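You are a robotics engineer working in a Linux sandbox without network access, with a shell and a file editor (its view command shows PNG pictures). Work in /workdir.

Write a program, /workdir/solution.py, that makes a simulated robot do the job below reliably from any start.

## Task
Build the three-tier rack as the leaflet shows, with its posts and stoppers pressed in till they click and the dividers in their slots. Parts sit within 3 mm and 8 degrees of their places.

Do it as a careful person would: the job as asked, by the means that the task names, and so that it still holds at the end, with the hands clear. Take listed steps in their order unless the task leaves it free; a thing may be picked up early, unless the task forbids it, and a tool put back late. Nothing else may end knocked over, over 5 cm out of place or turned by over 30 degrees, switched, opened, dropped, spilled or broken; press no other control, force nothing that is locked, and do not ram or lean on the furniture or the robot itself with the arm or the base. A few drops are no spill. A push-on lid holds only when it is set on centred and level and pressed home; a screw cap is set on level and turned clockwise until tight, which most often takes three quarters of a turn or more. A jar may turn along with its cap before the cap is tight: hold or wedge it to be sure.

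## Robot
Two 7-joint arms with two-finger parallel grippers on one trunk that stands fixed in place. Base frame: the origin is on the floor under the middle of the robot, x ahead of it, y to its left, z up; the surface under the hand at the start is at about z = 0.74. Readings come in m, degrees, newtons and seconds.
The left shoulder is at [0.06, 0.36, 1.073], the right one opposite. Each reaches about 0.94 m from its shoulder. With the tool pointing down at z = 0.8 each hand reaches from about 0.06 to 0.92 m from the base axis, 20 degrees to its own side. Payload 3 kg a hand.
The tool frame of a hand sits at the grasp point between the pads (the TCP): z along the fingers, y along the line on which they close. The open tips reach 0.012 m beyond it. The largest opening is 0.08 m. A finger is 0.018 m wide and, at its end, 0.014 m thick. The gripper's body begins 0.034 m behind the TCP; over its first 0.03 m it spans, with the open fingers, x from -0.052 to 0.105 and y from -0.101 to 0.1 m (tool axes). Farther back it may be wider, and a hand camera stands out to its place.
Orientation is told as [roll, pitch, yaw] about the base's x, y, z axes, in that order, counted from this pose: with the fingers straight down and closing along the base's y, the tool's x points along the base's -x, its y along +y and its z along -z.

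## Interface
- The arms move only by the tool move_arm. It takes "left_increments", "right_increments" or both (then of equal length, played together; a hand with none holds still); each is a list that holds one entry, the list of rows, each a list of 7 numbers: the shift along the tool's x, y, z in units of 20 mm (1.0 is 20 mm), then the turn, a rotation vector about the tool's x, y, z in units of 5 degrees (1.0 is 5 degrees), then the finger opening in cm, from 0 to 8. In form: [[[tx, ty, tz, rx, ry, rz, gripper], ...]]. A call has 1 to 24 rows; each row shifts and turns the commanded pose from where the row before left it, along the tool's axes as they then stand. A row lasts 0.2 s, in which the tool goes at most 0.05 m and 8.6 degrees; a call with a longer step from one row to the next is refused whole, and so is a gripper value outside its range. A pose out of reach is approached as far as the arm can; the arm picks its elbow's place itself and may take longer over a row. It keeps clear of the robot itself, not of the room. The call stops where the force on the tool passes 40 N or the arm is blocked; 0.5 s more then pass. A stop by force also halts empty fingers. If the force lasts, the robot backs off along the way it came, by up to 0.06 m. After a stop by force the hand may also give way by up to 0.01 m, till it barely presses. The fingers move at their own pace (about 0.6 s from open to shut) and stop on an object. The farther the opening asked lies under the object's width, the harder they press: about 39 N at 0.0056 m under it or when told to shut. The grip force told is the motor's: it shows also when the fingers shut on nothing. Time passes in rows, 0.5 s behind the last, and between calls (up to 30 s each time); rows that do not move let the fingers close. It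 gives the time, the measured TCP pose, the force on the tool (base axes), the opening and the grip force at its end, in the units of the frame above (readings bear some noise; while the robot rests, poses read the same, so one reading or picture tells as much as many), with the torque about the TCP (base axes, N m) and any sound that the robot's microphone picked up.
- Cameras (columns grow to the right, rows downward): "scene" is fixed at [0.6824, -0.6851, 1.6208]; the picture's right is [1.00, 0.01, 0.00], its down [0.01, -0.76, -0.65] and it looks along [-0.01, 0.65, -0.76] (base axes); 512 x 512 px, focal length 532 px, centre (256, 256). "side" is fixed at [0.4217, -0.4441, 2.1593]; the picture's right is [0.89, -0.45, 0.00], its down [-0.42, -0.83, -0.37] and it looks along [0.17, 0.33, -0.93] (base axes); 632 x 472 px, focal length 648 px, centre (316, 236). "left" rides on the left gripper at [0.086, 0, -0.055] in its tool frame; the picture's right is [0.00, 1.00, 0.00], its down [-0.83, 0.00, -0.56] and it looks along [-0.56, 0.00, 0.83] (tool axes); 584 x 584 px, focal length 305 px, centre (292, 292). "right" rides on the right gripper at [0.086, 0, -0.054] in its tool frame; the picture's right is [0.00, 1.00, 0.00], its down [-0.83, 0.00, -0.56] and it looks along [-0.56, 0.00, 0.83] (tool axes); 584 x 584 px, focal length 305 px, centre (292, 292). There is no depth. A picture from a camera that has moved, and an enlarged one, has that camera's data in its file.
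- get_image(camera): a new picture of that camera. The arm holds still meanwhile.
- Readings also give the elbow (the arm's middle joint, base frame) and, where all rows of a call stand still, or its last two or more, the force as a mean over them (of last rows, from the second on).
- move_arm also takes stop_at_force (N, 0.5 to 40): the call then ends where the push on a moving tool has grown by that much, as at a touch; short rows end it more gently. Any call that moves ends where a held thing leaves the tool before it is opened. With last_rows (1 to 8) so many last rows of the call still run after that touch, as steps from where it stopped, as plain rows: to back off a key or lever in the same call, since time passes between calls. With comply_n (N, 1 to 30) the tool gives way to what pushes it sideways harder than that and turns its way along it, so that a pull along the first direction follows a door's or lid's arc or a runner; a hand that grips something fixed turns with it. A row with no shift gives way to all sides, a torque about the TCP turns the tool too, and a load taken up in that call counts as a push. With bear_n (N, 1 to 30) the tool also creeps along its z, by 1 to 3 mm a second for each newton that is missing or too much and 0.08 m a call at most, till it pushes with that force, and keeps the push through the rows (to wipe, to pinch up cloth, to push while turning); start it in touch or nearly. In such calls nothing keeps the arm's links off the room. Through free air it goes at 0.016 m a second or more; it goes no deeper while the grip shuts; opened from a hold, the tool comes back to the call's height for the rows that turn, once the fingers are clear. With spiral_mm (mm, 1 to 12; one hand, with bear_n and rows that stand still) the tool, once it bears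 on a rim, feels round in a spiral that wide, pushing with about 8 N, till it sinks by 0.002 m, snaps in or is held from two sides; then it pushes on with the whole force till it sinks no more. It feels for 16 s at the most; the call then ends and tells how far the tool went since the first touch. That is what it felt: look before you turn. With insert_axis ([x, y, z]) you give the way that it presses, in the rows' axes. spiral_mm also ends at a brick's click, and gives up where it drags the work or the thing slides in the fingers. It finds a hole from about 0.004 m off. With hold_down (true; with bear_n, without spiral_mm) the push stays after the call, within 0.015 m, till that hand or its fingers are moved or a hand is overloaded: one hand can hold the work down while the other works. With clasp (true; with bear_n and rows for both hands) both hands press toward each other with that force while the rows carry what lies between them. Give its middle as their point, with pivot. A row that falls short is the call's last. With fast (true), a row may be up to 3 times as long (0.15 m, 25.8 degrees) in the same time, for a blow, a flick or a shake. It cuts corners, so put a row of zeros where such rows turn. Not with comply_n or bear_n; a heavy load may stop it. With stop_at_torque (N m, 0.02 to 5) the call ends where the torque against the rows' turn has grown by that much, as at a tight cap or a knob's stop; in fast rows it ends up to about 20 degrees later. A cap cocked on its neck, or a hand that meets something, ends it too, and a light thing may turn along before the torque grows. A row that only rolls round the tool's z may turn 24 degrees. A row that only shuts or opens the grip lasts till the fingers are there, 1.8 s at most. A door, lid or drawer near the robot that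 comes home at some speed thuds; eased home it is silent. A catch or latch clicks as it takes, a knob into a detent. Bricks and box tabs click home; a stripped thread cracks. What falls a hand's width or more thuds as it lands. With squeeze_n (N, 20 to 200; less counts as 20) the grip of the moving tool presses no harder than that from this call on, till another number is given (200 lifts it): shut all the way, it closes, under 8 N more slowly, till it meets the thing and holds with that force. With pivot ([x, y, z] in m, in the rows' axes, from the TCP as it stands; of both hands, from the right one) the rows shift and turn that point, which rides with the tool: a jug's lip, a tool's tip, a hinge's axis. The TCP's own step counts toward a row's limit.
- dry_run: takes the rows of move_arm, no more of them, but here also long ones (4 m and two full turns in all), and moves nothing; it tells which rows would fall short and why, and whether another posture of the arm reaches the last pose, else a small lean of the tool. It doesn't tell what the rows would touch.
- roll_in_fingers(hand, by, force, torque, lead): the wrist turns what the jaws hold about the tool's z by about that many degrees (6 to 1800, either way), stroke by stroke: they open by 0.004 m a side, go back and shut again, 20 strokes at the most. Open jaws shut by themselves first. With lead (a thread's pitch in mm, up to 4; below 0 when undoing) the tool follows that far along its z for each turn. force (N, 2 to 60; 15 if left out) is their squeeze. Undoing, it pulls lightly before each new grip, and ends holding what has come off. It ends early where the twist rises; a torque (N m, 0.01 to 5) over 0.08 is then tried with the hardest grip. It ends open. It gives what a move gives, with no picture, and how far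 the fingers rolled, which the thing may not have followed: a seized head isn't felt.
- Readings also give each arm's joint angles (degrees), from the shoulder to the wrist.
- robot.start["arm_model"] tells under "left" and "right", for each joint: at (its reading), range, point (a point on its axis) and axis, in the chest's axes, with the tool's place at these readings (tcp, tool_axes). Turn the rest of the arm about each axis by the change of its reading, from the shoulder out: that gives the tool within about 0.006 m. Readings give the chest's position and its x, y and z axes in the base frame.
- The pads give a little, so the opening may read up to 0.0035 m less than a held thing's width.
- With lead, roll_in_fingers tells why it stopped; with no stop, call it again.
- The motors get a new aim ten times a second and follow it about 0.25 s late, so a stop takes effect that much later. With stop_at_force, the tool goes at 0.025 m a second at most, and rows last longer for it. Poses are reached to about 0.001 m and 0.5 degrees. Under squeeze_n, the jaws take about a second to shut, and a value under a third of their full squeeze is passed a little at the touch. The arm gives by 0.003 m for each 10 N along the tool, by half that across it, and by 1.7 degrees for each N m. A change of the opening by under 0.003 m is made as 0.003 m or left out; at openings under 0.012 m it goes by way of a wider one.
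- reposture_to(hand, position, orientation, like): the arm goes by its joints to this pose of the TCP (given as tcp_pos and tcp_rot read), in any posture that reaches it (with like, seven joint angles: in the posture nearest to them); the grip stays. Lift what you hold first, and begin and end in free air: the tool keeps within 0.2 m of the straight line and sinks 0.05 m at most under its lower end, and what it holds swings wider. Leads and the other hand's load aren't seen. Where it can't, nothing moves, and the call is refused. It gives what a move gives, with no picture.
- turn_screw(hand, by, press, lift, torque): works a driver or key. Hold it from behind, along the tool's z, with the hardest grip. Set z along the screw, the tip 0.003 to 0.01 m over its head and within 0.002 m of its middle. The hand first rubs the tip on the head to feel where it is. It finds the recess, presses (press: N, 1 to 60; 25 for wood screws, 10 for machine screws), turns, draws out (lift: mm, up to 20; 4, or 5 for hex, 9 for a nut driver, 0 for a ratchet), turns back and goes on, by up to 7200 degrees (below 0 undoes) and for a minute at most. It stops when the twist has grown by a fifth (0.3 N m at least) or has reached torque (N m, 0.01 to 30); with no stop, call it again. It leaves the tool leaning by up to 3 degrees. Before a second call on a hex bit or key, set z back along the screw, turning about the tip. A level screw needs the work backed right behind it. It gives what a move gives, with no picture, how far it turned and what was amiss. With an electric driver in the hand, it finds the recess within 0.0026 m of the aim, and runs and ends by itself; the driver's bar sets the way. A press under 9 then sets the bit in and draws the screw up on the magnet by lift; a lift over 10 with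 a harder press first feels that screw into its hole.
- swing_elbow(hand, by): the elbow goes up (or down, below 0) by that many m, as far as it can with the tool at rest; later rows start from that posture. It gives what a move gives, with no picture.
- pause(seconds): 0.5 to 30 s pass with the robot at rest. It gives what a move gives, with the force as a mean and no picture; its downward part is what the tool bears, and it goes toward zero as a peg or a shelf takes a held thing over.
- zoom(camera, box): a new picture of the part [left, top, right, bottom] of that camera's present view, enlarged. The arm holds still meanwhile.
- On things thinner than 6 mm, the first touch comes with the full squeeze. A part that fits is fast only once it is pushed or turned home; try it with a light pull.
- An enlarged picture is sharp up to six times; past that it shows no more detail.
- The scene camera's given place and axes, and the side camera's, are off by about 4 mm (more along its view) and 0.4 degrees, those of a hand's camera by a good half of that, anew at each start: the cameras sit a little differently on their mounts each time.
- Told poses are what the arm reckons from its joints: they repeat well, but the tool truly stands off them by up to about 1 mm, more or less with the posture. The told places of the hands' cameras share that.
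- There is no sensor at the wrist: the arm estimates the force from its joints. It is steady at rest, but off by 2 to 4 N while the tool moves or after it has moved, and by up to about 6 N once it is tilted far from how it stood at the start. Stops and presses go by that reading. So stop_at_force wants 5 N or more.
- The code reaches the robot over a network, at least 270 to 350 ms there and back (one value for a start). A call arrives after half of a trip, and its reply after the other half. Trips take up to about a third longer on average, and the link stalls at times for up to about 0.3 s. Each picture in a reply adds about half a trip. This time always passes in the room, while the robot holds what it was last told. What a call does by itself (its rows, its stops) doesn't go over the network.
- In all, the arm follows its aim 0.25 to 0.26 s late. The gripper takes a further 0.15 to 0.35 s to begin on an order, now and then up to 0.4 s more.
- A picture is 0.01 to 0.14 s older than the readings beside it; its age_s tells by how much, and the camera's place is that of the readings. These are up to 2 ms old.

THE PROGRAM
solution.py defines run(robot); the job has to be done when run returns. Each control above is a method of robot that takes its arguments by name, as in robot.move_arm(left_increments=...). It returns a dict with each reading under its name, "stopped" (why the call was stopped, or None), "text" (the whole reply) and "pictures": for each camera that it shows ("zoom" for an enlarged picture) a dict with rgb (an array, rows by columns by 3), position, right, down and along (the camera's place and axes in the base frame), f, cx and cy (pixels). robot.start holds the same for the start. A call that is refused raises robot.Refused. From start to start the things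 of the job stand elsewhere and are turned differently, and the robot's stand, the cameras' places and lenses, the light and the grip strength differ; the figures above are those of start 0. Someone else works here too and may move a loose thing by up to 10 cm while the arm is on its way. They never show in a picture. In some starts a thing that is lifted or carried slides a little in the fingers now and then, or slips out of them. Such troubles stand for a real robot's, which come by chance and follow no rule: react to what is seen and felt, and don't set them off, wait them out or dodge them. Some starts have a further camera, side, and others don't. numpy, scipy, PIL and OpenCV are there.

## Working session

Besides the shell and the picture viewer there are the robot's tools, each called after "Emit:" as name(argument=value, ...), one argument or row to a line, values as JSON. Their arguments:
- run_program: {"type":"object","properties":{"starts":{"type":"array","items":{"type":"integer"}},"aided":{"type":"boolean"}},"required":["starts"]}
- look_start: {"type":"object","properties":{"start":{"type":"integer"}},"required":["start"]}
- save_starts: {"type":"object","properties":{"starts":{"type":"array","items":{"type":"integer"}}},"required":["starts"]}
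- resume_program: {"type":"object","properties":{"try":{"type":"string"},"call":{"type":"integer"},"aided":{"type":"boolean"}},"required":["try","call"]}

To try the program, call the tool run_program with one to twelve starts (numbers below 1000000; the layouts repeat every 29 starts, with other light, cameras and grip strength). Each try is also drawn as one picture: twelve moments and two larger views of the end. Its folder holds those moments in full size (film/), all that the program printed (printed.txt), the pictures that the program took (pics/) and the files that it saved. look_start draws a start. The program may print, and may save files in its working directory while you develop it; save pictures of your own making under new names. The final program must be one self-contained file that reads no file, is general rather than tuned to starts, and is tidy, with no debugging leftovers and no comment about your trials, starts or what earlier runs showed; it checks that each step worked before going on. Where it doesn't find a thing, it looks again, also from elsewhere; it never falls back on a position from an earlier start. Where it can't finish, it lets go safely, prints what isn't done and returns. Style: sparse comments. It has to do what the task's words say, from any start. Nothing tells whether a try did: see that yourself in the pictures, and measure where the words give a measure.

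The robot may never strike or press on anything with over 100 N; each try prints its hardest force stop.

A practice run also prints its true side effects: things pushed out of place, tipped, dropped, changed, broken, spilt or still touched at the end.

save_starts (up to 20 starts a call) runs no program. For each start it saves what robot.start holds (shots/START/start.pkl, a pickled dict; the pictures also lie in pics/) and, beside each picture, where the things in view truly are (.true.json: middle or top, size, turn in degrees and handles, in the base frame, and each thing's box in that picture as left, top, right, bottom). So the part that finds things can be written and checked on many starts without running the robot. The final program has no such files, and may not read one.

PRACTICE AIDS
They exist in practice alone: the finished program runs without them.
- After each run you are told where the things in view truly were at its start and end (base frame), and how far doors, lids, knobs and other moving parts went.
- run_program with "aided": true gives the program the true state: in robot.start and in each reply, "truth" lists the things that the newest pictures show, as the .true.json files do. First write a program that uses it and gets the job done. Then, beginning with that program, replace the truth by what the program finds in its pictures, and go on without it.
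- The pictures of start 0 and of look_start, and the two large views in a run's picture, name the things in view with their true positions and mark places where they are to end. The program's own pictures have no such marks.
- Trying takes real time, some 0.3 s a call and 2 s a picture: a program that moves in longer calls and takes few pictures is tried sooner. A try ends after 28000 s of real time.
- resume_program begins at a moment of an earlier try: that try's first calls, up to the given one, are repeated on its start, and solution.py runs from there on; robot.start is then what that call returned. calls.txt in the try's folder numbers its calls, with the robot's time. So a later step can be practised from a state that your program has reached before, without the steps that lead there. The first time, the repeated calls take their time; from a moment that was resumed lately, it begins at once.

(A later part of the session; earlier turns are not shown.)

Emit:
run_program(
  starts=[164,169,163,161,145,155,151,168,149,153,147,166],
)

```text
start 164: the program ran to its end; ended at 1137 s after 530 calls; force stops 0; side effects: none; picture: runs/031_start164/film.png
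truly, at the start (base frame, m): lavender rack tray middle [0.74, 0.04, 0.769], turned -120.0 degrees; pink rack tray middle [0.785, 0.326, 0.769], turned 80.0 degrees; teal rack tray middle [0.79, -0.265, 0.769], turned -90.0 degrees; yellow divider middle [0.627, -0.19, 0.769], turned -90.0 degrees; yellow divider middle [0.627, -0.242, 0.769], turned -90.0 degrees; yellow divider middle [0.627, -0.294, 0.769], turned -90.0 degrees; yellow divider middle [0.627, -0.346, 0.769], turned -90.0 degrees; white rack post middle [0.59, 0.355, 0.796], turned 180.0 degrees; white rack post middle [0.59, 0.303, 0.796], turned 180.0 degrees; white rack post middle [0.59, 0.251, 0.796], turned 180.0 degrees; white rack post middle [0.59, 0.199, 0.796], turned 180.0 degrees; white rack post middle [0.645, 0.355, 0.796], turned 180.0 degrees; white rack post middle [0.645, 0.303, 0.796], turned 180.0 degrees; white rack post middle [0.645, 0.251, 0.796], turned 180.0 degrees; white rack post middle [0.645, 0.199, 0.796], turned 180.0 degrees; white corner stopper middle [0.523, -0.097, 0.751], turned 178.0 degrees
truly, at the end (base frame, m): lavender rack tray middle [0.742, 0.036, 0.769], turned -120.0 degrees; pink rack tray middle [0.743, 0.035, 0.874], turned 60.0 degrees; teal rack tray middle [0.743, 0.035, 0.979], turned -120.0 degrees; yellow divider middle [0.757, 0.063, 0.773], turned -120.0 degrees; yellow divider middle [0.726, 0.009, 0.773], turned -120.0 degrees; yellow divider middle [0.759, 0.062, 0.983], turned 60.0 degrees; yellow divider middle [0.728, 0.009, 0.983], turned 60.0 degrees; white rack post middle [0.851, 0.087, 0.821], turned 61.0 degrees; white rack post middle [0.633, -0.016, 0.821], turned -180.0 degrees; white rack post middle [0.753,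 -0.085, 0.926], turned -149.0 degrees; white rack post middle [0.732, 0.156, 0.926], turned 176.0 degrees; white rack post middle [0.753, -0.084, 0.821], turned -167.0 degrees; white rack post middle [0.731, 0.156, 0.821], turned -179.0 degrees; white rack post middle [0.852, 0.087, 0.926], turned -120.0 degrees; white rack post middle [0.633, -0.016, 0.926], turned -179.0 degrees; white corner stopper middle [0.852, 0.087, 1.002], turned -93.0 degrees
Trying again, as the yellow divider slipped out.
Trying again, as the fingers missed the yellow divider.
Trying again, as the yellow divider is not where it was.
The rack is built.

start 169: the program ran to its end; ended at 1039 s after 503 calls; force stops 0; side effects: none; picture: runs/031_start169/film.png
truly, at the start (base frame, m): lavender rack tray middle [0.732, -0.048, 0.769], turned -88.0 degrees; pink rack tray middle [0.795, 0.267, 0.769], turned 177.0 degrees; teal rack tray middle [0.785, -0.311, 0.769], turned -88.0 degrees; yellow divider middle [0.62, -0.241, 0.769], turned -88.0 degrees; yellow divider middle [0.621, -0.293, 0.769], turned -88.0 degrees; yellow divider middle [0.623, -0.345, 0.769], turned -88.0 degrees; yellow divider middle [0.624, -0.397, 0.769], turned -88.0 degrees; white rack post middle [0.567, 0.303, 0.796], turned -178.0 degrees; white rack post middle [0.569, 0.251, 0.796], turned -178.0 degrees; white rack post middle [0.57, 0.199, 0.796], turned -178.0 degrees; white rack post middle [0.572, 0.147, 0.796], turned -178.0 degrees; white rack post middle [0.622, 0.304, 0.796], turned -178.0 degrees; white rack post middle [0.624, 0.252, 0.796], turned -178.0 degrees; white rack post middle [0.625, 0.2, 0.796], turned -178.0 degrees; white rack post middle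 [0.627, 0.148, 0.796], turned -178.0 degrees; white corner stopper middle [0.544, -0.214, 0.76], turned -172.0 degrees
truly, at the end (base frame, m): lavender rack tray middle [0.732, -0.047, 0.769], turned -88.0 degrees; pink rack tray middle [0.732, -0.047, 0.874], turned 92.0 degrees; teal rack tray middle [0.733, -0.047, 0.979], turned -88.0 degrees; yellow divider middle [0.733, -0.078, 0.773], turned -88.0 degrees; yellow divider middle [0.73, -0.017, 0.773], turned -88.0 degrees; yellow divider middle [0.735, -0.078, 0.983], turned -88.0 degrees; yellow divider middle [0.732, -0.016, 0.983], turned -88.0 degrees; white rack post middle [0.667, -0.149, 0.821], turned -134.0 degrees; white rack post middle [0.659, 0.049, 0.821], turned -176.0 degrees; white rack post middle [0.659, 0.049, 0.926], turned -176.0 degrees; white rack post middle [0.804, -0.143, 0.821], turned -175.0 degrees; white rack post middle [0.797, 0.055, 0.821], turned -162.0 degrees; white rack post middle [0.797, 0.055, 0.926], turned -163.0 degrees; white rack post middle [0.667, -0.149, 0.926], turned -129.0 degrees; white rack post middle [0.805, -0.143, 0.926], turned 171.0 degrees; white corner stopper middle [0.66, 0.049, 1.002], turned 89.0 degrees
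Trying again, as the white stopper does not go into its place.
The rack is built.

start 163: the program ran to its end; ended at 1164 s after 546 calls; force stops 0; side effects: none; picture: runs/031_start163/film.png
truly, at the start (base frame, m): lavender rack tray middle [0.813, -0.053, 0.769], turned 13.0 degrees; pink rack tray middle [0.837, 0.183, 0.769], turned -91.0 degrees; teal rack tray middle [0.837, -0.347, 0.769], turned -91.0 degrees; yellow divider middle [0.675, -0.27, 0.769], turned -91.0 degrees; yellow divider middle [0.674, -0.322, 0.769], turned -91.0 degrees; yellow divider middle [0.673, -0.374, 0.769], turned -91.0 degrees; yellow divider middle [0.673, -0.426, 0.769], turned -91.0 degrees; white rack post middle [0.646, 0.276, 0.796], turned 179.0 degrees; white rack post middle [0.645, 0.224, 0.796], turned 179.0 degrees; white rack post middle [0.644, 0.172, 0.796], turned 179.0 degrees; white rack post middle [0.643, 0.12, 0.796], turned 179.0 degrees; white rack post middle [0.701, 0.275, 0.796], turned 179.0 degrees; white rack post middle [0.7, 0.223, 0.796], turned 179.0 degrees; white rack post middle [0.699, 0.171, 0.796], turned 179.0 degrees; white rack post middle [0.698, 0.119, 0.796], turned 179.0 degrees; white corner stopper middle [0.581, -0.132, 0.75], turned -173.0 degrees
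truly, at the end (base frame, m): lavender rack tray middle [0.756, -0.041, 0.769], turned 89.0 degrees; pink rack tray middle [0.756, -0.042, 0.874], turned -91.0 degrees; teal rack tray middle [0.756, -0.041, 0.979], turned -91.0 degrees; yellow divider middle [0.755, -0.072, 0.773], turned -91.0 degrees; yellow divider middle [0.756, -0.01, 0.773], turned -91.0 degrees; yellow divider middle [0.755, -0.072, 0.983], turned -91.0 degrees; yellow divider middle [0.757, -0.011, 0.983], turned -91.0 degrees; white rack post middle [0.688, 0.059, 0.821], turned 179.0 degrees; white rack post middle [0.826, 0.056, 0.926], turned 148.0 degrees; white rack post middle [0.824, -0.142, 0.926], turned 145.0 degrees; white rack post middle [0.685, -0.139, 0.821], turned 179.0 degrees; white rack post middle [0.826, 0.057, 0.821], turned 179.0 degrees; white rack post middle [0.686, -0.14, 0.926], turned 177.0 degrees; white rack post middle [0.688, 0.058, 0.926], turned 177.0 degrees; white rack post middle [0.823, -0.141, 0.821], turned 176.0 degrees; white corner stopper middle [0.824, -0.141, 1.002], turned -72.0 degrees
Trying again, as the yellow divider slipped out.
The rack is built.

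start 161: the program ran to its end; ended at 1164 s after 544 calls; force stops 0; side effects: none; picture: runs/031_start161/film.png
truly, at the start (base frame, m): lavender rack tray middle [0.747, -0.048, 0.769], turned -89.0 degrees; pink rack tray middle [0.79, 0.228, 0.769], turned 89.0 degrees; teal rack tray middle [0.801, -0.325, 0.769], turned 85.0 degrees; yellow divider middle [0.632, -0.239, 0.769], turned -89.0 degrees; yellow divider middle [0.632, -0.291, 0.769], turned -89.0 degrees; yellow divider middle [0.633, -0.343, 0.769], turned -89.0 degrees; yellow divider middle [0.634, -0.395, 0.769], turned -89.0 degrees; white rack post middle [0.588, 0.305, 0.796], turned -179.0 degrees; white rack post middle [0.588, 0.253, 0.796], turned -179.0 degrees; white rack post middle [0.589, 0.201, 0.796], turned -179.0 degrees; white rack post middle [0.59, 0.149, 0.796], turned -179.0 degrees; white rack post middle [0.643, 0.306, 0.796], turned -179.0 degrees; white rack post middle [0.643, 0.254, 0.796], turned -179.0 degrees; white rack post middle [0.644, 0.202, 0.796], turned -179.0 degrees; white rack post middle [0.645, 0.15, 0.796], turned -179.0 degrees; white corner stopper middle [0.549, 0.038, 0.753], turned 155.0 degrees
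truly, at the end (base frame, m): lavender rack tray middle [0.798, -0.037, 0.769], turned -89.0 degrees; pink rack tray middle [0.798, -0.037, 0.874], turned 91.0 degrees; teal rack tray middle [0.798, -0.037, 0.979], turned 91.0 degrees; yellow divider middle [0.798, -0.068, 0.773], turned -89.0 degrees; yellow divider middle [0.798, -0.006, 0.773], turned 91.0 degrees; yellow divider middle [0.799, -0.069, 0.983], turned 91.0 degrees; yellow divider middle [0.798, -0.006, 0.983], turned 91.0 degrees; white rack post middle [0.727, 0.061, 0.821], turned 177.0 degrees; white rack post middle [0.866, 0.063, 0.926], turned 123.0 degrees; white rack post middle [0.869, -0.135, 0.926], turned 153.0 degrees; white rack post middle [0.73, -0.137, 0.821], turned -176.0 degrees; white rack post middle [0.865, 0.063, 0.821], turned -132.0 degrees; white rack post middle [0.731, -0.137, 0.926], turned -87.0 degrees; white rack post middle [0.728, 0.061, 0.926], turned -179.0 degrees; white rack post middle [0.868, -0.135, 0.821], turned 122.0 degrees; white corner stopper middle [0.866, 0.063, 1.002], turned 147.0 degrees
Trying again, as the white stopper does not lie as it seemed.
Trying again, as the lavender tray is not where it was.
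The rack is built.

start 145: the program ran to its end; ended at 1072 s after 493 calls; force stops 0; side effects: none; picture: runs/031_start145/film.png
truly, at the start (base frame, m): lavender rack tray middle [0.77, 0.013, 0.769], turned -90.0 degrees; pink rack tray middle [0.874, 0.336, 0.769], turned 172.0 degrees; teal rack tray middle [0.815, -0.251, 0.769], turned -90.0 degrees; yellow divider middle [0.652, -0.177, 0.769], turned -90.0 degrees; yellow divider middle [0.652, -0.229, 0.769], turned -90.0 degrees; yellow divider middle [0.652, -0.281, 0.769], turned -90.0 degrees; yellow divider middle [0.653, -0.333, 0.769], turned -90.0 degrees; white rack post middle [0.614, 0.368, 0.796], turned -180.0 degrees; white rack post middle [0.614, 0.316, 0.796], turned -180.0 degrees; white rack post middle [0.614, 0.264, 0.796], turned -180.0 degrees; white rack post middle [0.614, 0.212, 0.796], turned -180.0 degrees; white rack post middle [0.669, 0.368, 0.796], turned -180.0 degrees; white rack post middle [0.669, 0.316, 0.796], turned -180.0 degrees; white rack post middle [0.669, 0.264, 0.796], turned -180.0 degrees; white rack post middle [0.669, 0.212, 0.796], turned -180.0 degrees; white corner stopper middle [0.581, -0.029, 0.76], turned -13.0 degrees
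truly, at the end (base frame, m): lavender rack tray middle [0.769, 0.014, 0.769], turned -90.0 degrees; pink rack tray middle [0.769, 0.014, 0.874], turned 90.0 degrees; teal rack tray middle [0.77, 0.013, 0.979], turned -90.0 degrees; yellow divider middle [0.77, -0.017, 0.773], turned -90.0 degrees; yellow divider middle [0.769, 0.045, 0.773], turned 90.0 degrees; yellow divider middle [0.769, -0.017, 0.983], turned 90.0 degrees; yellow divider middle [0.77, 0.045, 0.983], turned 90.0 degrees; white rack post middle [0.701, -0.086, 0.821], turned 177.0 degrees; white rack post middle [0.7, 0.112, 0.821], turned 179.0 degrees; white rack post middle [0.7, 0.113, 0.926], turned 180.0 degrees; white rack post middle [0.839, -0.085, 0.821], turned 176.0 degrees; white rack post middle [0.838, 0.113, 0.821], turned -164.0 degrees; white rack post middle [0.838, 0.113, 0.926], turned -164.0 degrees; white rack post middle [0.7, -0.085, 0.926], turned 176.0 degrees; white rack post middle [0.838, -0.085, 0.926], turned 134.0 degrees; white corner stopper middle [0.701, -0.086, 1.002], turned -154.0 degrees
The rack is built.

start 155: the program ran to its end; ended at 1029 s after 491 calls; force stops 0; side effects: none; picture: runs/031_start155/film.png
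truly, at the start (base frame, m): lavender rack tray middle [0.785, -0.059, 0.769], turned 78.0 degrees; pink rack tray middle [0.8, 0.221, 0.769], turned -91.0 degrees; teal rack tray middle [0.857, -0.376, 0.769], turned 179.0 degrees; yellow divider middle [0.636, -0.231, 0.769], turned -91.0 degrees; yellow divider middle [0.635, -0.283, 0.769], turned -91.0 degrees; yellow divider middle [0.634, -0.335, 0.769], turned -91.0 degrees; yellow divider middle [0.633, -0.387, 0.769], turned -91.0 degrees; white rack post middle [0.608, 0.315, 0.796], turned 179.0 degrees; white rack post middle [0.607, 0.263, 0.796], turned 179.0 degrees; white rack post middle [0.606, 0.211, 0.796], turned 179.0 degrees; white rack post middle [0.606, 0.159, 0.796], turned 179.0 degrees; white rack post middle [0.663, 0.314, 0.796], turned 179.0 degrees; white rack post middle [0.662, 0.262, 0.796], turned 179.0 degrees; white rack post middle [0.661, 0.21, 0.796], turned 179.0 degrees; white rack post middle [0.661, 0.158, 0.796], turned 179.0 degrees; white corner stopper middle [0.566, -0.18, 0.76], turned 49.0 degrees
truly, at the end (base frame, m): lavender rack tray middle [0.713, -0.041, 0.769], turned 89.0 degrees; pink rack tray middle [0.713, -0.041, 0.874], turned -90.0 degrees; teal rack tray middle [0.713, -0.041, 0.979], turned -90.0 degrees; yellow divider middle [0.713, -0.071, 0.773], turned -91.0 degrees; yellow divider middle [0.713, -0.01, 0.773], turned -91.0 degrees; yellow divider middle [0.713, -0.073, 0.983], turned -90.0 degrees; yellow divider middle [0.713, -0.01, 0.983], turned -90.0 degrees; white rack post middle [0.643, -0.139, 0.821], turned 180.0 degrees; white rack post middle [0.645, 0.059, 0.821], turned 179.0 degrees; white rack post middle [0.643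, -0.139, 0.926], turned 180.0 degrees; white rack post middle [0.781, -0.14, 0.821], turned 178.0 degrees; white rack post middle [0.783, 0.058, 0.821], turned 179.0 degrees; white rack post middle [0.781, -0.14, 0.926], turned -78.0 degrees; white rack post middle [0.783, 0.058, 0.926], turned -167.0 degrees; white rack post middle [0.645, 0.059, 0.926], turned 180.0 degrees; white corner stopper middle [0.644, 0.058, 1.002], turned 113.0 degrees
The rack is built.

start 151: the program ran to its end; ended at 1067 s after 500 calls; force stops 0; side effects: none; picture: runs/031_start151/film.png
truly, at the start (base frame, m): lavender rack tray middle [0.813, -0.065, 0.769], turned 89.0 degrees; pink rack tray middle [0.777, 0.226, 0.769], turned -89.0 degrees; teal rack tray middle [0.789, -0.304, 0.769], turned -89.0 degrees; yellow divider middle [0.625, -0.231, 0.769], turned -89.0 degrees; yellow divider middle [0.626, -0.283, 0.769], turned -89.0 degrees; yellow divider middle [0.626, -0.335, 0.769], turned -89.0 degrees; yellow divider middle [0.627, -0.387, 0.769], turned -89.0 degrees; white rack post middle [0.583, 0.314, 0.796], turned -179.0 degrees; white rack post middle [0.583, 0.262, 0.796], turned -179.0 degrees; white rack post middle [0.584, 0.21, 0.796], turned -179.0 degrees; white rack post middle [0.584, 0.158, 0.796], turned -179.0 degrees; white rack post middle [0.638, 0.314, 0.796], turned -179.0 degrees; white rack post middle [0.638, 0.262, 0.796], turned -179.0 degrees; white rack post middle [0.639, 0.21, 0.796], turned -179.0 degrees; white rack post middle [0.639, 0.158, 0.796], turned -179.0 degrees; white corner stopper middle [0.625, 0.041, 0.76], turned 76.0 degrees
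truly, at the end (base frame, m): lavender rack tray middle [0.701, -0.039, 0.769], turned 90.0 degrees; pink rack tray middle [0.701, -0.039, 0.874], turned -89.0 degrees; teal rack tray middle [0.701, -0.039, 0.979], turned -90.0 degrees; yellow divider middle [0.701, -0.07, 0.773], turned -90.0 degrees; yellow divider middle [0.701, -0.008, 0.773], turned -90.0 degrees; yellow divider middle [0.701, -0.069, 0.983], turned -90.0 degrees; yellow divider middle [0.701, -0.008, 0.983], turned -90.0 degrees; white rack post middle [0.633, -0.139, 0.821], turned -180.0 degrees; white rack post middle [0.769, 0.061, 0.926], turned -146.0 degrees; white rack post middle [0.631, 0.06, 0.926], turned -177.0 degrees; white rack post middle [0.771, -0.138, 0.821], turned -176.0 degrees; white rack post middle [0.769, 0.06, 0.821], turned 180.0 degrees; white rack post middle [0.631, 0.059, 0.821], turned -178.0 degrees; white rack post middle [0.633, -0.138, 0.926], turned -177.0 degrees; white rack post middle [0.771, -0.137, 0.926], turned -177.0 degrees; white corner stopper middle [0.631, 0.06, 1.002], turned 19.0 degrees
Trying again, as the white stopper is not where it was.
The rack is built.

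start 168: the program ran to its end; ended at 1063 s after 469 calls; force stops 0; side effects: none; picture: runs/031_start168/film.png
truly, at the start (base frame, m): lavender rack tray middle [0.745, -0.05, 0.769], turned -90.0 degrees; pink rack tray middle [0.783, 0.215, 0.769], turned -90.0 degrees; teal rack tray middle [0.79, -0.315, 0.769], turned -90.0 degrees; yellow divider middle [0.627, -0.24, 0.769], turned -90.0 degrees; yellow divider middle [0.627, -0.292, 0.769], turned -90.0 degrees; yellow divider middle [0.627, -0.344, 0.769], turned -90.0 degrees; yellow divider middle [0.627, -0.396, 0.769], turned -90.0 degrees; white rack post middle [0.59, 0.305, 0.796], turned 180.0 degrees; white rack post middle [0.59, 0.253, 0.796], turned 180.0 degrees; white rack post middle [0.59, 0.201, 0.796], turned 180.0 degrees; white rack post middle [0.59, 0.149, 0.796], turned 180.0 degrees; white rack post middle [0.645, 0.305, 0.796], turned 180.0 degrees; white rack post middle [0.645, 0.253, 0.796], turned 180.0 degrees; white rack post middle [0.645, 0.201, 0.796], turned 180.0 degrees; white rack post middle [0.645, 0.149, 0.796], turned 180.0 degrees; white corner stopper middle [0.562, 0.103, 0.76], turned 8.0 degrees
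truly, at the end (base frame, m): lavender rack tray middle [0.745, -0.053, 0.769], turned -90.0 degrees; pink rack tray middle [0.745, -0.053, 0.874], turned -90.0 degrees; teal rack tray middle [0.745, -0.053, 0.979], turned -90.0 degrees; yellow divider middle [0.745, -0.084, 0.773], turned -90.0 degrees; yellow divider middle [0.744, -0.022, 0.773], turned -90.0 degrees; yellow divider middle [0.746, -0.084, 0.983], turned -89.0 degrees; yellow divider middle [0.746, -0.022, 0.983], turned -90.0 degrees; white rack post middle [0.676, -0.152, 0.821], turned -163.0 degrees; white rack post middle [0.813, 0.047, 0.926], turned -75.0 degrees; white rack post middle [0.677, -0.152, 0.926], turned -163.0 degrees; white rack post middle [0.814, -0.151, 0.821], turned 180.0 degrees; white rack post middle [0.813, 0.047, 0.821], turned -151.0 degrees; white rack post middle [0.675, 0.046, 0.821], turned 178.0 degrees; white rack post middle [0.675, 0.046, 0.926], turned -180.0 degrees; white rack post middle [0.815, -0.151, 0.926], turned 154.0 degrees; white corner stopper middle [0.676, 0.045, 1.002], turned 146.0 degrees
Trying again, as the white stopper is not where it was.
Trying again, as no stopper can be brought to its place.
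Trying again, as no stopper can be brought to its place.
Trying again, as no stopper can be brought to its place.
Trying again, as no stopper can be brought to its place.
Trying again, as no stopper can be brought to its place.
Trying again, as no stopper can be brought to its place.
Trying again, as no stopper can be brought to its place.
Trying again, as no stopper can be brought to its place.
The rack is not finished, as no stopper can be brought to its place. Still missing: a stopper on the teal tray.

start 149: the program ran to its end; ended at 1389 s after 674 calls; force stops 0; side effects: none; picture: runs/031_start149/film.png
truly, at the start (base frame, m): lavender rack tray middle [0.734, -0.05, 0.769], turned -89.0 degrees; pink rack tray middle [0.77, 0.215, 0.769], turned -89.0 degrees; teal rack tray middle [0.853, -0.37, 0.769], turned -5.0 degrees; yellow divider middle [0.618, -0.241, 0.769], turned -89.0 degrees; yellow divider middle [0.619, -0.293, 0.769], turned -89.0 degrees; yellow divider middle [0.619, -0.345, 0.769], turned -89.0 degrees; yellow divider middle [0.62, -0.397, 0.769], turned -89.0 degrees; white rack post middle [0.576, 0.303, 0.796], turned -179.0 degrees; white rack post middle [0.577, 0.251, 0.796], turned -179.0 degrees; white rack post middle [0.577, 0.199, 0.796], turned -179.0 degrees; white rack post middle [0.578, 0.147, 0.796], turned -179.0 degrees; white rack post middle [0.631, 0.304, 0.796], turned -179.0 degrees; white rack post middle [0.632, 0.252, 0.796], turned -179.0 degrees; white rack post middle [0.632, 0.2, 0.796], turned -179.0 degrees; white rack post middle [0.633, 0.148, 0.796], turned -179.0 degrees; white corner stopper middle [0.63, -0.196, 0.76], turned -64.0 degrees
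truly, at the end (base frame, m): lavender rack tray middle [0.738, -0.05, 0.769], turned -88.0 degrees; pink rack tray middle [0.738, -0.049, 0.874], turned -88.0 degrees; teal rack tray middle [0.738, -0.049, 0.979], turned 92.0 degrees; yellow divider middle [0.74, -0.081, 0.773], turned -88.0 degrees; yellow divider middle [0.738, -0.019, 0.773], turned -88.0 degrees; yellow divider middle [0.74, -0.08, 0.983], turned -88.0 degrees; yellow divider middle [0.737, -0.017, 0.983], turned -88.0 degrees; white rack post middle [0.673, -0.151, 0.821], turned -117.0 degrees; white rack post middle [0.804, 0.052, 0.926], turned -88.0 degrees; white rack post middle [0.666, 0.047, 0.926], turned -179.0 degrees; white rack post middle [0.811, -0.146, 0.821], turned -176.0 degrees; white rack post middle [0.804, 0.052, 0.821], turned -168.0 degrees; white rack post middle [0.666, 0.047, 0.821], turned -174.0 degrees; white rack post middle [0.673, -0.15, 0.926], turned -163.0 degrees; white rack post middle [0.811, -0.146, 0.926], turned 169.0 degrees; white corner stopper middle [0.811, -0.145, 1.002], turned 58.0 degrees
Trying again, as the white stopper does not go into its place.
Trying again, as the white stopper does not go into its place.
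Trying again, as the white stopper slipped out.
The rack is built.

start 153: the program ran to its end; ended at 1090 s after 509 calls; force stops 0; side effects: none; picture: runs/031_start153/film.png
truly, at the start (base frame, m): lavender rack tray middle [0.785, -0.053, 0.769], turned -111.0 degrees; pink rack tray middle [0.834, 0.299, 0.769], turned 12.0 degrees; teal rack tray middle [0.79, -0.315, 0.769], turned -90.0 degrees; yellow divider middle [0.627, -0.24, 0.769], turned -90.0 degrees; yellow divider middle [0.627, -0.292, 0.769], turned -90.0 degrees; yellow divider middle [0.627, -0.344, 0.769], turned -90.0 degrees; yellow divider middle [0.627, -0.396, 0.769], turned -90.0 degrees; white rack post middle [0.59, 0.305, 0.796], turned 180.0 degrees; white rack post middle [0.59, 0.253, 0.796], turned 180.0 degrees; white rack post middle [0.59, 0.201, 0.796], turned 180.0 degrees; white rack post middle [0.59, 0.149, 0.796], turned 180.0 degrees; white rack post middle [0.645, 0.305, 0.796], turned 180.0 degrees; white rack post middle [0.645, 0.253, 0.796], turned 180.0 degrees; white rack post middle [0.645, 0.201, 0.796], turned 180.0 degrees; white rack post middle [0.645, 0.149, 0.796], turned 180.0 degrees; white corner stopper middle [0.583, -0.194, 0.76], turned 86.0 degrees
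truly, at the end (base frame, m): lavender rack tray middle [0.704, -0.03, 0.769], turned -90.0 degrees; pink rack tray middle [0.704, -0.029, 0.874], turned -90.0 degrees; teal rack tray middle [0.705, -0.029, 0.979], turned -90.0 degrees; yellow divider middle [0.704, -0.06, 0.773], turned -90.0 degrees; yellow divider middle [0.703, 0.001, 0.773], turned -90.0 degrees; yellow divider middle [0.706, -0.06, 0.983], turned -90.0 degrees; yellow divider middle [0.705, 0.003, 0.983], turned -90.0 degrees; white rack post middle [0.635, -0.129, 0.821], turned 177.0 degrees; white rack post middle [0.634, 0.069, 0.821], turned 179.0 degrees; white rack post middle [0.636, -0.128, 0.926], turned -176.0 degrees; white rack post middle [0.773, -0.128, 0.821], turned -180.0 degrees; white rack post middle [0.772, 0.07, 0.821], turned -180.0 degrees; white rack post middle [0.774, -0.128, 0.926], turned -90.0 degrees; white rack post middle [0.773, 0.07, 0.926], turned -180.0 degrees; white rack post middle [0.635, 0.07, 0.926], turned 179.0 degrees; white corner stopper middle [0.636, 0.07, 1.002], turned 153.0 degrees
Trying again, as the right arm was stopped: stopped in row 3 (right hand): the arm was blocked; the commanded pose is now the measured one.
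Trying again, as the white stopper is not where it was.
The rack is built.

start 147: the program ran to its end; ended at 1056 s after 510 calls; force stops 0; side effects: none; picture: runs/031_start147/film.png
truly, at the start (base frame, m): lavender rack tray middle [0.828, 0.001, 0.769], turned -58.0 degrees; pink rack tray middle [0.883, 0.343, 0.769], turned 172.0 degrees; teal rack tray middle [0.84, -0.265, 0.769], turned -90.0 degrees; yellow divider middle [0.677, -0.19, 0.769], turned -90.0 degrees; yellow divider middle [0.677, -0.242, 0.769], turned -90.0 degrees; yellow divider middle [0.677, -0.294, 0.769], turned -90.0 degrees; yellow divider middle [0.677, -0.346, 0.769], turned -90.0 degrees; white rack post middle [0.64, 0.355, 0.796], turned 180.0 degrees; white rack post middle [0.64, 0.303, 0.796], turned 180.0 degrees; white rack post middle [0.64, 0.251, 0.796], turned 180.0 degrees; white rack post middle [0.64, 0.199, 0.796], turned 180.0 degrees; white rack post middle [0.695, 0.355, 0.796], turned 180.0 degrees; white rack post middle [0.695, 0.303, 0.796], turned 180.0 degrees; white rack post middle [0.695, 0.251, 0.796], turned 180.0 degrees; white rack post middle [0.695, 0.199, 0.796], turned 180.0 degrees; white corner stopper middle [0.754, 0.221, 0.76], turned 94.0 degrees
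truly, at the end (base frame, m): lavender rack tray middle [0.752, 0.02, 0.769], turned -90.0 degrees; pink rack tray middle [0.752, 0.02, 0.874], turned 90.0 degrees; teal rack tray middle [0.752, 0.021, 0.979], turned -90.0 degrees; yellow divider middle [0.752, -0.011, 0.773], turned -90.0 degrees; yellow divider middle [0.751, 0.051, 0.773], turned 90.0 degrees; yellow divider middle [0.752, -0.01, 0.983], turned -90.0 degrees; yellow divider middle [0.752, 0.052, 0.983], turned 90.0 degrees; white rack post middle [0.683, -0.079, 0.821], turned 177.0 degrees; white rack post middle [0.683, 0.119, 0.821], turned 175.0 degrees; white rack post middle [0.682, -0.078, 0.926], turned 178.0 degrees; white rack post middle [0.821, -0.079, 0.821], turned 165.0 degrees; white rack post middle [0.821, 0.119, 0.821], turned -179.0 degrees; white rack post middle [0.82, -0.079, 0.926], turned -165.0 degrees; white rack post middle [0.821, 0.119, 0.926], turned -166.0 degrees; white rack post middle [0.683, 0.12, 0.926], turned 179.0 degrees; white corner stopper middle [0.821, 0.12, 1.002], turned 152.0 degrees
The rack is built.

start 166: the program ran to its end; ended at 1143 s after 516 calls; force stops 0; side effects: none; picture: runs/031_start166/film.png
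truly, at the start (base frame, m): lavender rack tray middle [0.876, -0.106, 0.769], turned 170.0 degrees; pink rack tray middle [0.883, 0.215, 0.769], turned -90.0 degrees; teal rack tray middle [0.928, -0.371, 0.769], turned -175.0 degrees; yellow divider middle [0.727, -0.24, 0.769], turned -90.0 degrees; yellow divider middle [0.727, -0.292, 0.769], turned -90.0 degrees; yellow divider middle [0.727, -0.344, 0.769], turned -90.0 degrees; yellow divider middle [0.727, -0.396, 0.769], turned -90.0 degrees; white rack post middle [0.69, 0.305, 0.796], turned 180.0 degrees; white rack post middle [0.69, 0.253, 0.796], turned 180.0 degrees; white rack post middle [0.69, 0.201, 0.796], turned 180.0 degrees; white rack post middle [0.69, 0.149, 0.796], turned 180.0 degrees; white rack post middle [0.745, 0.305, 0.796], turned 180.0 degrees; white rack post middle [0.745, 0.253, 0.796], turned 180.0 degrees; white rack post middle [0.745, 0.201, 0.796], turned 180.0 degrees; white rack post middle [0.745, 0.149, 0.796], turned 180.0 degrees; white corner stopper middle [0.735, 0.115, 0.76], turned -6.0 degrees
truly, at the end (base frame, m): lavender rack tray middle [0.805, -0.05, 0.769], turned -90.0 degrees; pink rack tray middle [0.805, -0.05, 0.874], turned -90.0 degrees; teal rack tray middle [0.806, -0.05, 0.979], turned -90.0 degrees; yellow divider middle [0.805, -0.081, 0.773], turned -91.0 degrees; yellow divider middle [0.805, -0.018, 0.773], turned -90.0 degrees; yellow divider middle [0.806, -0.081, 0.983], turned -91.0 degrees; yellow divider middle [0.806, -0.019, 0.983], turned 89.0 degrees; white rack post middle [0.735, -0.148, 0.821], turned -167.0 degrees; white rack post middle [0.875, 0.049, 0.926], turned -166.0 degrees; white rack post middle [0.874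, -0.149, 0.926], turned 178.0 degrees; white rack post middle [0.873, -0.149, 0.821], turned 135.0 degrees; white rack post middle [0.875, 0.049, 0.821], turned -90.0 degrees; white rack post middle [0.737, 0.05, 0.821], turned 178.0 degrees; white rack post middle [0.736, -0.148, 0.926], turned -167.0 degrees; white rack post middle [0.737, 0.05, 0.926], turned 180.0 degrees; white corner stopper middle [0.876, 0.048, 1.002], turned 145.0 degrees
Trying again, as the white stopper does not lie as it seemed.
The rack is built.
```

```bash
cd /workdir/runs && grep -v '^      t' 031_start168/log.txt | grep -n -E 'stopper|relay|TROUBLE|search|found|work free|drag|site' | grep -v inspect | cut -c1-220 | head -90
```

```text
1:bench {'tray': 3, 'post': 8, 'divider': 4, 'stopper': 4} kit [ 0.5903 -0.0503] leaflet [ 0.9599 -0.0481] doubts 3
5:    white stopper [ 0.6617 -0.1896  0.7604] lean 91 head -69.2
6:    white stopper [ 0.5941 -0.1919  0.7605] lean 89 head -100.6
7:    white stopper [0.5567 0.1017 0.76  ] lean 90 head 7.3
8:    white stopper [ 0.6233 -0.0485  0.7602] lean 90 head -8.5
9:site 0.57 [] 0.57 [ 0.7454 -0.0507]
10:relay stopper 216 [2.7, 3.0, 3.0, 3.1, 3.2, 3.3, 3.3, 3.3] 7.3
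11:pick white stopper at [0.5567 0.1017 0.76  ] right cost 7.34 (0.5567 0.1017 0.7651 187.3 0.0 22.0)
12:   confirm white stopper 0.87 moved [0.1, 0.0, 0.9] lean 90 turn 0.4
13:   picture v001_at_stopper
16:   confirm white stopper 0.86 moved [-2.4, -3.1, 0.0] lean 91 turn -0.1
17:   picture v002_at_stopper
18:relay stopper 216 [2.9, 3.0, 3.0, 3.1, 3.3, 3.4, 3.8, 3.9] 6.8
19:pick white stopper at [ 0.6617 -0.1896  0.7604] right cost 6.77 (0.6617 -0.1896 0.7630 110.8 0.0 0.0)
20:   confirm white stopper 0.85 moved [3.9, 1.3, 0.4] lean 91 turn 0.1
21:   picture v003_at_stopper
24:   confirm white stopper 0.86 moved [3.2, 2.3, 0.4] lean 91 turn 0.1
25:   picture v004_at_stopper
186:STEP stopper teal [ 0.8143 -0.1506  0.9855]
187:pick white stopper at [ 0.5885 -0.108   0.7769] right cost 1.71 (0.5875 -0.1069 0.7823 130.1 0.0 45.0)
188:   confirm white stopper 0.87 moved [-0.3, 0.2, 0.3] lean 90 turn 0.2
189:   picture v039_at_stopper
195:   picture v040_insp_stopper
198:STEP stopper teal [ 0.8146 -0.1515  0.9855]
199:pick white stopper at [0.5829 0.0066 0.7765] right cost 2.22 (0.5819 0.0078 0.7820 129.9 0.0 45.0)
200:   confirm white stopper 0.87 moved [0.3, 0.1, 0.6] lean 90 turn 0.1
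201:   picture v041_at_stopper
207:   picture v042_insp_stopper
210:STEP stopper teal [ 0.8138 -0.1516  0.9855]
211:pick white stopper at [ 0.5941 -0.1919  0.7605] right cost 3.08 (0.5949 -0.1875 0.7632 79.4 0.0 0.0)
212:   confirm white stopper 0.83 moved [-3.6, 0.4, 0.1] lean 91 turn 0.7
213:   picture v043_at_stopper
219:   picture v044_insp_stopper
221:   picture v045_insp_stopper
224:STEP stopper teal [0.8163 0.0503 0.9854]
225:relay stopper 432 [2.5, 2.6, 2.6, 2.6, 2.6, 2.7, 2.7, 2.7] 8.1
226:pick white stopper at [ 0.6233 -0.0485  0.7602] left cost 8.09 (0.6283 -0.0479 0.7653 6.5 0.0 -22.0)
227:   confirm white stopper 0.05 moved [28.6, 0.5, 1.0] lean 90 turn 103.3
228:   picture v046_at_stopper
229:search [ 0.6233 -0.0485] {'tray': 0, 'post': 0, 'divider': 0, 'stopper': 1}
231:   stray stopper 1047 [ 0.6655 -0.008   0.7856] [40.0, 192.0, 120.0] 0.17 [ 0.6777 -0.019   0.78  ] lean 121
232:   stray stopper 342 [0.663  0.1163 0.8898] [32.0, 60.0, 40.0] 0.16 [0.6608 0.1183 0.8942] lean 149
233:   stray stopper 74 [ 0.6434 -0.0524  0.9266] [24.0, 40.0, 36.0] 0.24 [ 0.6492 -0.0498  0.9198] lean 149
234:   stray stopper 50 [ 0.7934 -0.1866  0.7966] [84.0, 32.0, 44.0] 0.35 [ 0.7808 -0.1808  0.7979] lean 105
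235:   stray stopper 45 [0.6805 0.229  0.761 ] [28.0, 36.0, 28.0] 0.00 [0.6829 0.2282 0.7633] lean 40
236:   picture v047_search
237:   found white stopper [0.6563 0.0347 0.7596] lean 90
238:TROUBLE the white stopper is not where it was 
239:STEP stopper teal [0.8163 0.0503 0.9854]
240:work free white stopper 44 [(-11.4, [-49.5, 49.5]), (-11.4, [-35.0, 60.6]), (-10.9, [-18.1, 67.6]), (-9.6, [-22.5, 39.0]), (-9.2, [-31.8, 31.8]), (-8.5, [-29.0, 7.8]), (-8.3, [-30.0, 0.0]), (-8.2, [-26.0, 15.0])]
241:work free white stopper 44 [(-11.4, [-49.5, 49.5]), (-11.4, [-35.0, 60.6]), (-10.9, [-18.1, 67.6]), (-9.6, [-22.5, 39.0]), (-9.2, [-31.8, 31.8]), (-8.5, [-29.0, 7.8]), (-8.3, [-30.0, 0.0]), (-8.2, [-26.0, 15.0])]
242:TROUBLE no stopper can be brought to its place 
243:STEP stopper teal [0.8163 0.0503 0.9854]
244:work free white stopper 44 [(-11.4, [-49.5, 49.5]), (-11.4, [-35.0, 60.6]), (-10.9, [-18.1, 67.6]), (-9.6, [-22.5, 39.0]), (-9.2, [-31.8, 31.8]), (-8.5, [-29.0, 7.8]), (-8.3, [-30.0, 0.0]), (-8.2, [-26.0, 15.0])]
245:work free white stopper 44 [(-11.4, [-49.5, 49.5]), (-11.4, [-35.0, 60.6]), (-10.9, [-18.1, 67.6]), (-9.6, [-22.5, 39.0]), (-9.2, [-31.8, 31.8]), (-8.5, [-29.0, 7.8]), (-8.3, [-30.0, 0.0]), (-8.2, [-26.0, 15.0])]
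246:TROUBLE no stopper can be brought to its place 
249:   confirm white stopper 0.83 moved [-0.6, 0.2, 0.6] lean 90 turn -1.9
250:STEP stopper teal [0.8168 0.0497 0.9852]
251:work free white stopper 48 [(-11.5, [-49.5, 49.5]), (-11.5, [-35.0, 60.6]), (-10.9, [-18.1, 67.6]), (-10.0, [0.0, 70.0]), (-9.7, [-22.5, 39.0]), (-9.3, [-31.8, 31.8]), (-8.6, [-29.0, 7.8]), (-8.5, [-11.6, 43.5])]
252:work free white stopper 48 [(-11.5, [-49.5, 49.5]), (-11.5, [-35.0, 60.6]), (-10.9, [-18.1, 67.6]), (-10.0, [0.0, 70.0]), (-9.7, [-22.5, 39.0]), (-9.3, [-31.8, 31.8]), (-8.6, [-29.0, 7.8]), (-8.5, [-11.6, 43.5])]
253:TROUBLE no stopper can be brought to its place 
254:STEP stopper teal [0.8168 0.0497 0.9852]
255:work free white stopper 48 [(-11.5, [-49.5, 49.5]), (-11.5, [-35.0, 60.6]), (-10.9, [-18.1, 67.6]), (-10.0, [0.0, 70.0]), (-9.7, [-22.5, 39.0]), (-9.3, [-31.8, 31.8]), (-8.6, [-29.0, 7.8]), (-8.5, [-11.6, 43.5])]
256:work free white stopper 48 [(-11.5, [-49.5, 49.5]), (-11.5, [-35.0, 60.6]), (-10.9, [-18.1, 67.6]), (-10.0, [0.0, 70.0]), (-9.7, [-22.5, 39.0]), (-9.3, [-31.8, 31.8]), (-8.6, [-29.0, 7.8]), (-8.5, [-11.6, 43.5])]
257:TROUBLE no stopper can be brought to its place 
258:STEP stopper teal [0.8168 0.0497 0.9852]
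259:work free white stopper 48 [(-11.5, [-49.5, 49.5]), (-11.5, [-35.0, 60.6]), (-10.9, [-18.1, 67.6]), (-10.0, [0.0, 70.0]), (-9.7, [-22.5, 39.0]), (-9.3, [-31.8, 31.8]), (-8.6, [-29.0, 7.8]), (-8.5, [-11.6, 43.5])]
260:work free white stopper 48 [(-11.5, [-49.5, 49.5]), (-11.5, [-35.0, 60.6]), (-10.9, [-18.1, 67.6]), (-10.0, [0.0, 70.0]), (-9.7, [-22.5, 39.0]), (-9.3, [-31.8, 31.8]), (-8.6, [-29.0, 7.8]), (-8.5, [-11.6, 43.5])]
261:TROUBLE no stopper can be brought to its place 
264:   confirm white stopper 0.81 moved [-0.1, -0.3, 0.1] lean 90 turn -0.5
265:STEP stopper teal [0.8167 0.0496 0.9853]
266:work free white stopper 48 [(-11.6, [-49.5, 49.5]), (-11.5, [-35.0, 60.6]), (-11.0, [-18.1, 67.6]), (-10.0, [0.0, 70.0]), (-9.7, [-22.5, 39.0]), (-9.4, [-31.8, 31.8]), (-8.7, [-29.0, 7.8]), (-8.7, [-11.6, 43.5])]
267:work free white stopper 48 [(-11.6, [-49.5, 49.5]), (-11.5, [-35.0, 60.6]), (-11.0, [-18.1, 67.6]), (-10.0, [0.0, 70.0]), (-9.7, [-22.5, 39.0]), (-9.4, [-31.8, 31.8]), (-8.7, [-29.0, 7.8]), (-8.7, [-11.6, 43.5])]
268:TROUBLE no stopper can be brought to its place 
269:STEP stopper teal [0.8167 0.0496 0.9853]
270:work free white stopper 48 [(-11.6, [-49.5, 49.5]), (-11.5, [-35.0, 60.6]), (-11.0, [-18.1, 67.6]), (-10.0, [0.0, 70.0]), (-9.7, [-22.5, 39.0]), (-9.4, [-31.8, 31.8]), (-8.7, [-29.0, 7.8]), (-8.7, [-11.6, 43.5])]
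271:work free white stopper 48 [(-11.6, [-49.5, 49.5]), (-11.5, [-35.0, 60.6]), (-11.0, [-18.1, 67.6]), (-10.0, [0.0, 70.0]), (-9.7, [-22.5, 39.0]), (-9.4, [-31.8, 31.8]), (-8.7, [-29.0, 7.8]), (-8.7, [-11.6, 43.5])]
272:TROUBLE no stopper can be brought to its place 
273:STEP stopper teal [0.8167 0.0496 0.9853]
274:work free white stopper 48 [(-11.6, [-49.5, 49.5]), (-11.5, [-35.0, 60.6]), (-11.0, [-18.1, 67.6]), (-10.0, [0.0, 70.0]), (-9.7, [-22.5, 39.0]), (-9.4, [-31.8, 31.8]), (-8.7, [-29.0, 7.8]), (-8.7, [-11.6, 43.5])]
275:work free white stopper 48 [(-11.6, [-49.5, 49.5]), (-11.5, [-35.0, 60.6]), (-11.0, [-18.1, 67.6]), (-10.0, [0.0, 70.0]), (-9.7, [-22.5, 39.0]), (-9.4, [-31.8, 31.8]), (-8.7, [-29.0, 7.8]), (-8.7, [-11.6, 43.5])]
276:TROUBLE no stopper can be brought to its place 
277:GIVEUP no stopper can be brought to its place
```

View /workdir/runs/031_start168/film.png

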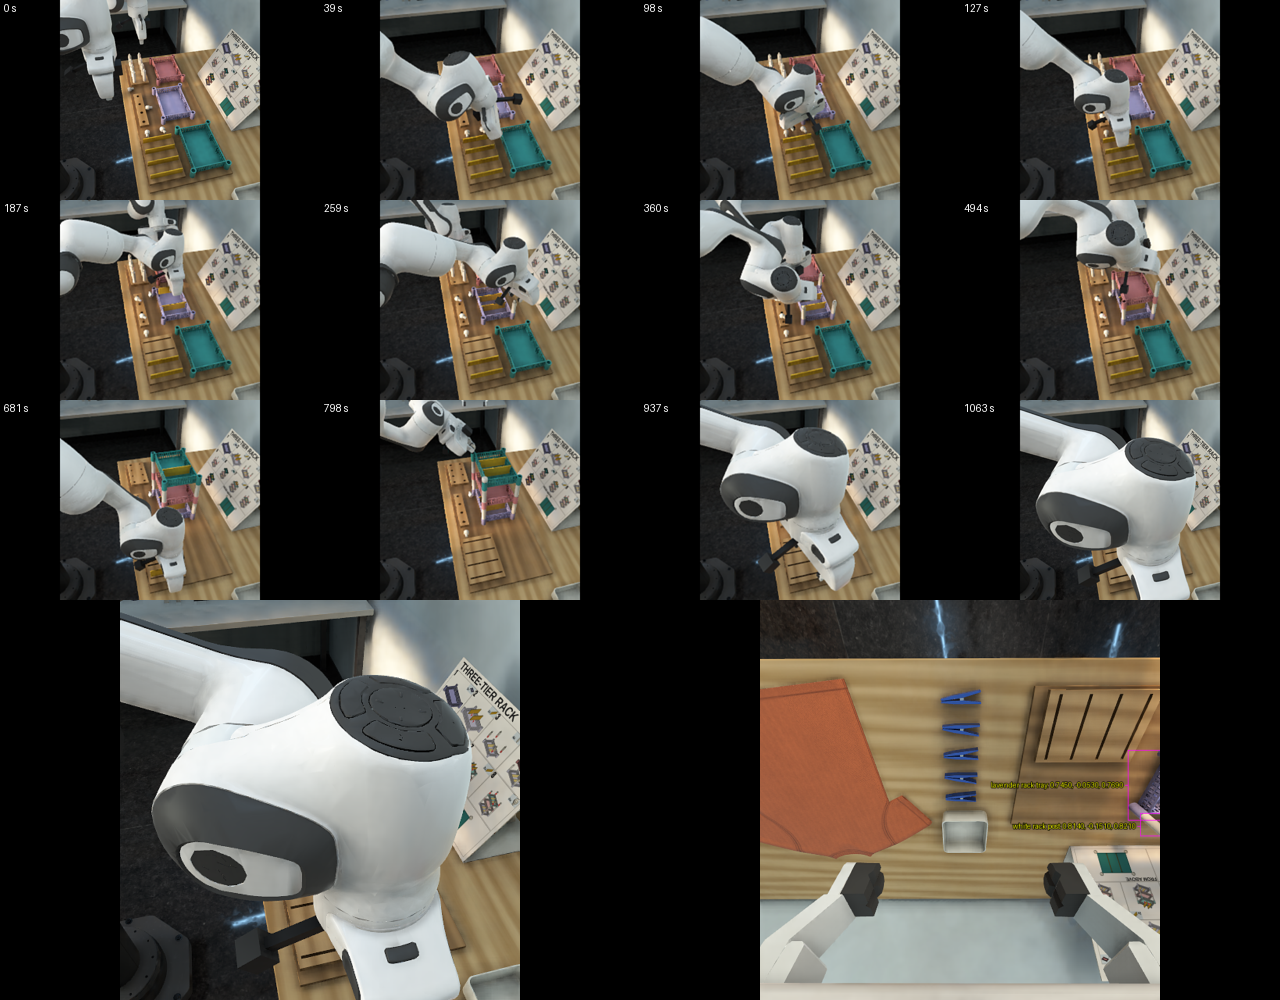

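```bash
cd /workdir/runs/031_start168 && ls | head -100 | tr '\n' ' ' && ls film && python3 -c "
from PIL import Image
import glob
fs=sorted(glob.glob('film/*'))
print([Image.open(f).size for f in fs][:2])
"
```

```text
calls.txt film film.png insp006.pkl insp009.pkl insp012.pkl insp014.pkl insp016.pkl insp018.pkl insp020.pkl insp023.pkl insp025.pkl insp027.pkl insp029.pkl insp031.pkl insp034.pkl insp037.pkl insp040.pkl insp042.pkl insp044.pkl insp045.pkl job0043.pkl job0158.pkl job0200.pkl job0247.pkl job0296.pkl job0338.pkl job0372.pkl job0411.pkl job0456.pkl job0508.pkl job0554.pkl job0590.pkl job0625.pkl job0660.pkl job0703.pkl job0753.pkl job0811.pkl job0857.pkl log.txt pics printed.txt search046_1.pkl solution.py trouble0909.pkl trouble0968.pkl trouble1024.pkl v001_at_stopper.jpg v002_at_stopper.jpg v003_at_stopper.jpg v004_at_stopper.jpg v005_at_divider.jpg v006_insp_divider.jpg v007_done_divider.jpg v008_at_divider.jpg v009_insp_divider.jpg v010_done_divider.jpg v011_at_post.jpg v012_insp_post.jpg v013_at_post.jpg v014_insp_post.jpg v015_at_post.jpg v016_insp_post.jpg v017_at_post.jpg v018_insp_post.jpg v019_at_tray.jpg v020_insp_tray.jpg v021_done_tray.jpg v022_at_post.jpg v023_insp_post.jpg v024_at_post.jpg v025_insp_post.jpg v026_at_post.jpg v027_insp_post.jpg v028_at_post.jpg v029_insp_post.jpg v030_at_tray.jpg v031_insp_tray.jpg v032_done_tray.jpg v033_at_divider.jpg v034_insp_divider.jpg v035_done_divider.jpg v036_at_divider.jpg v037_insp_divider.jpg v038_done_divider.jpg v039_at_stopper.jpg v040_insp_stopper.jpg v041_at_stopper.jpg v042_insp_stopper.jpg v043_at_stopper.jpg v044_insp_stopper.jpg v045_insp_stopper.jpg v046_at_stopper.jpg v047_search.jpg v048_review.jpg v049_review.jpg 00_0s.png
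01_39s.png
02_98s.png
03_127s.png
04_187s.png
05_259s.png
06_360s.png
07_494s.png
08_681s.png
09_798s.png
10_937s.png
11_1063s.png
[(640, 400), (640, 400)]
```

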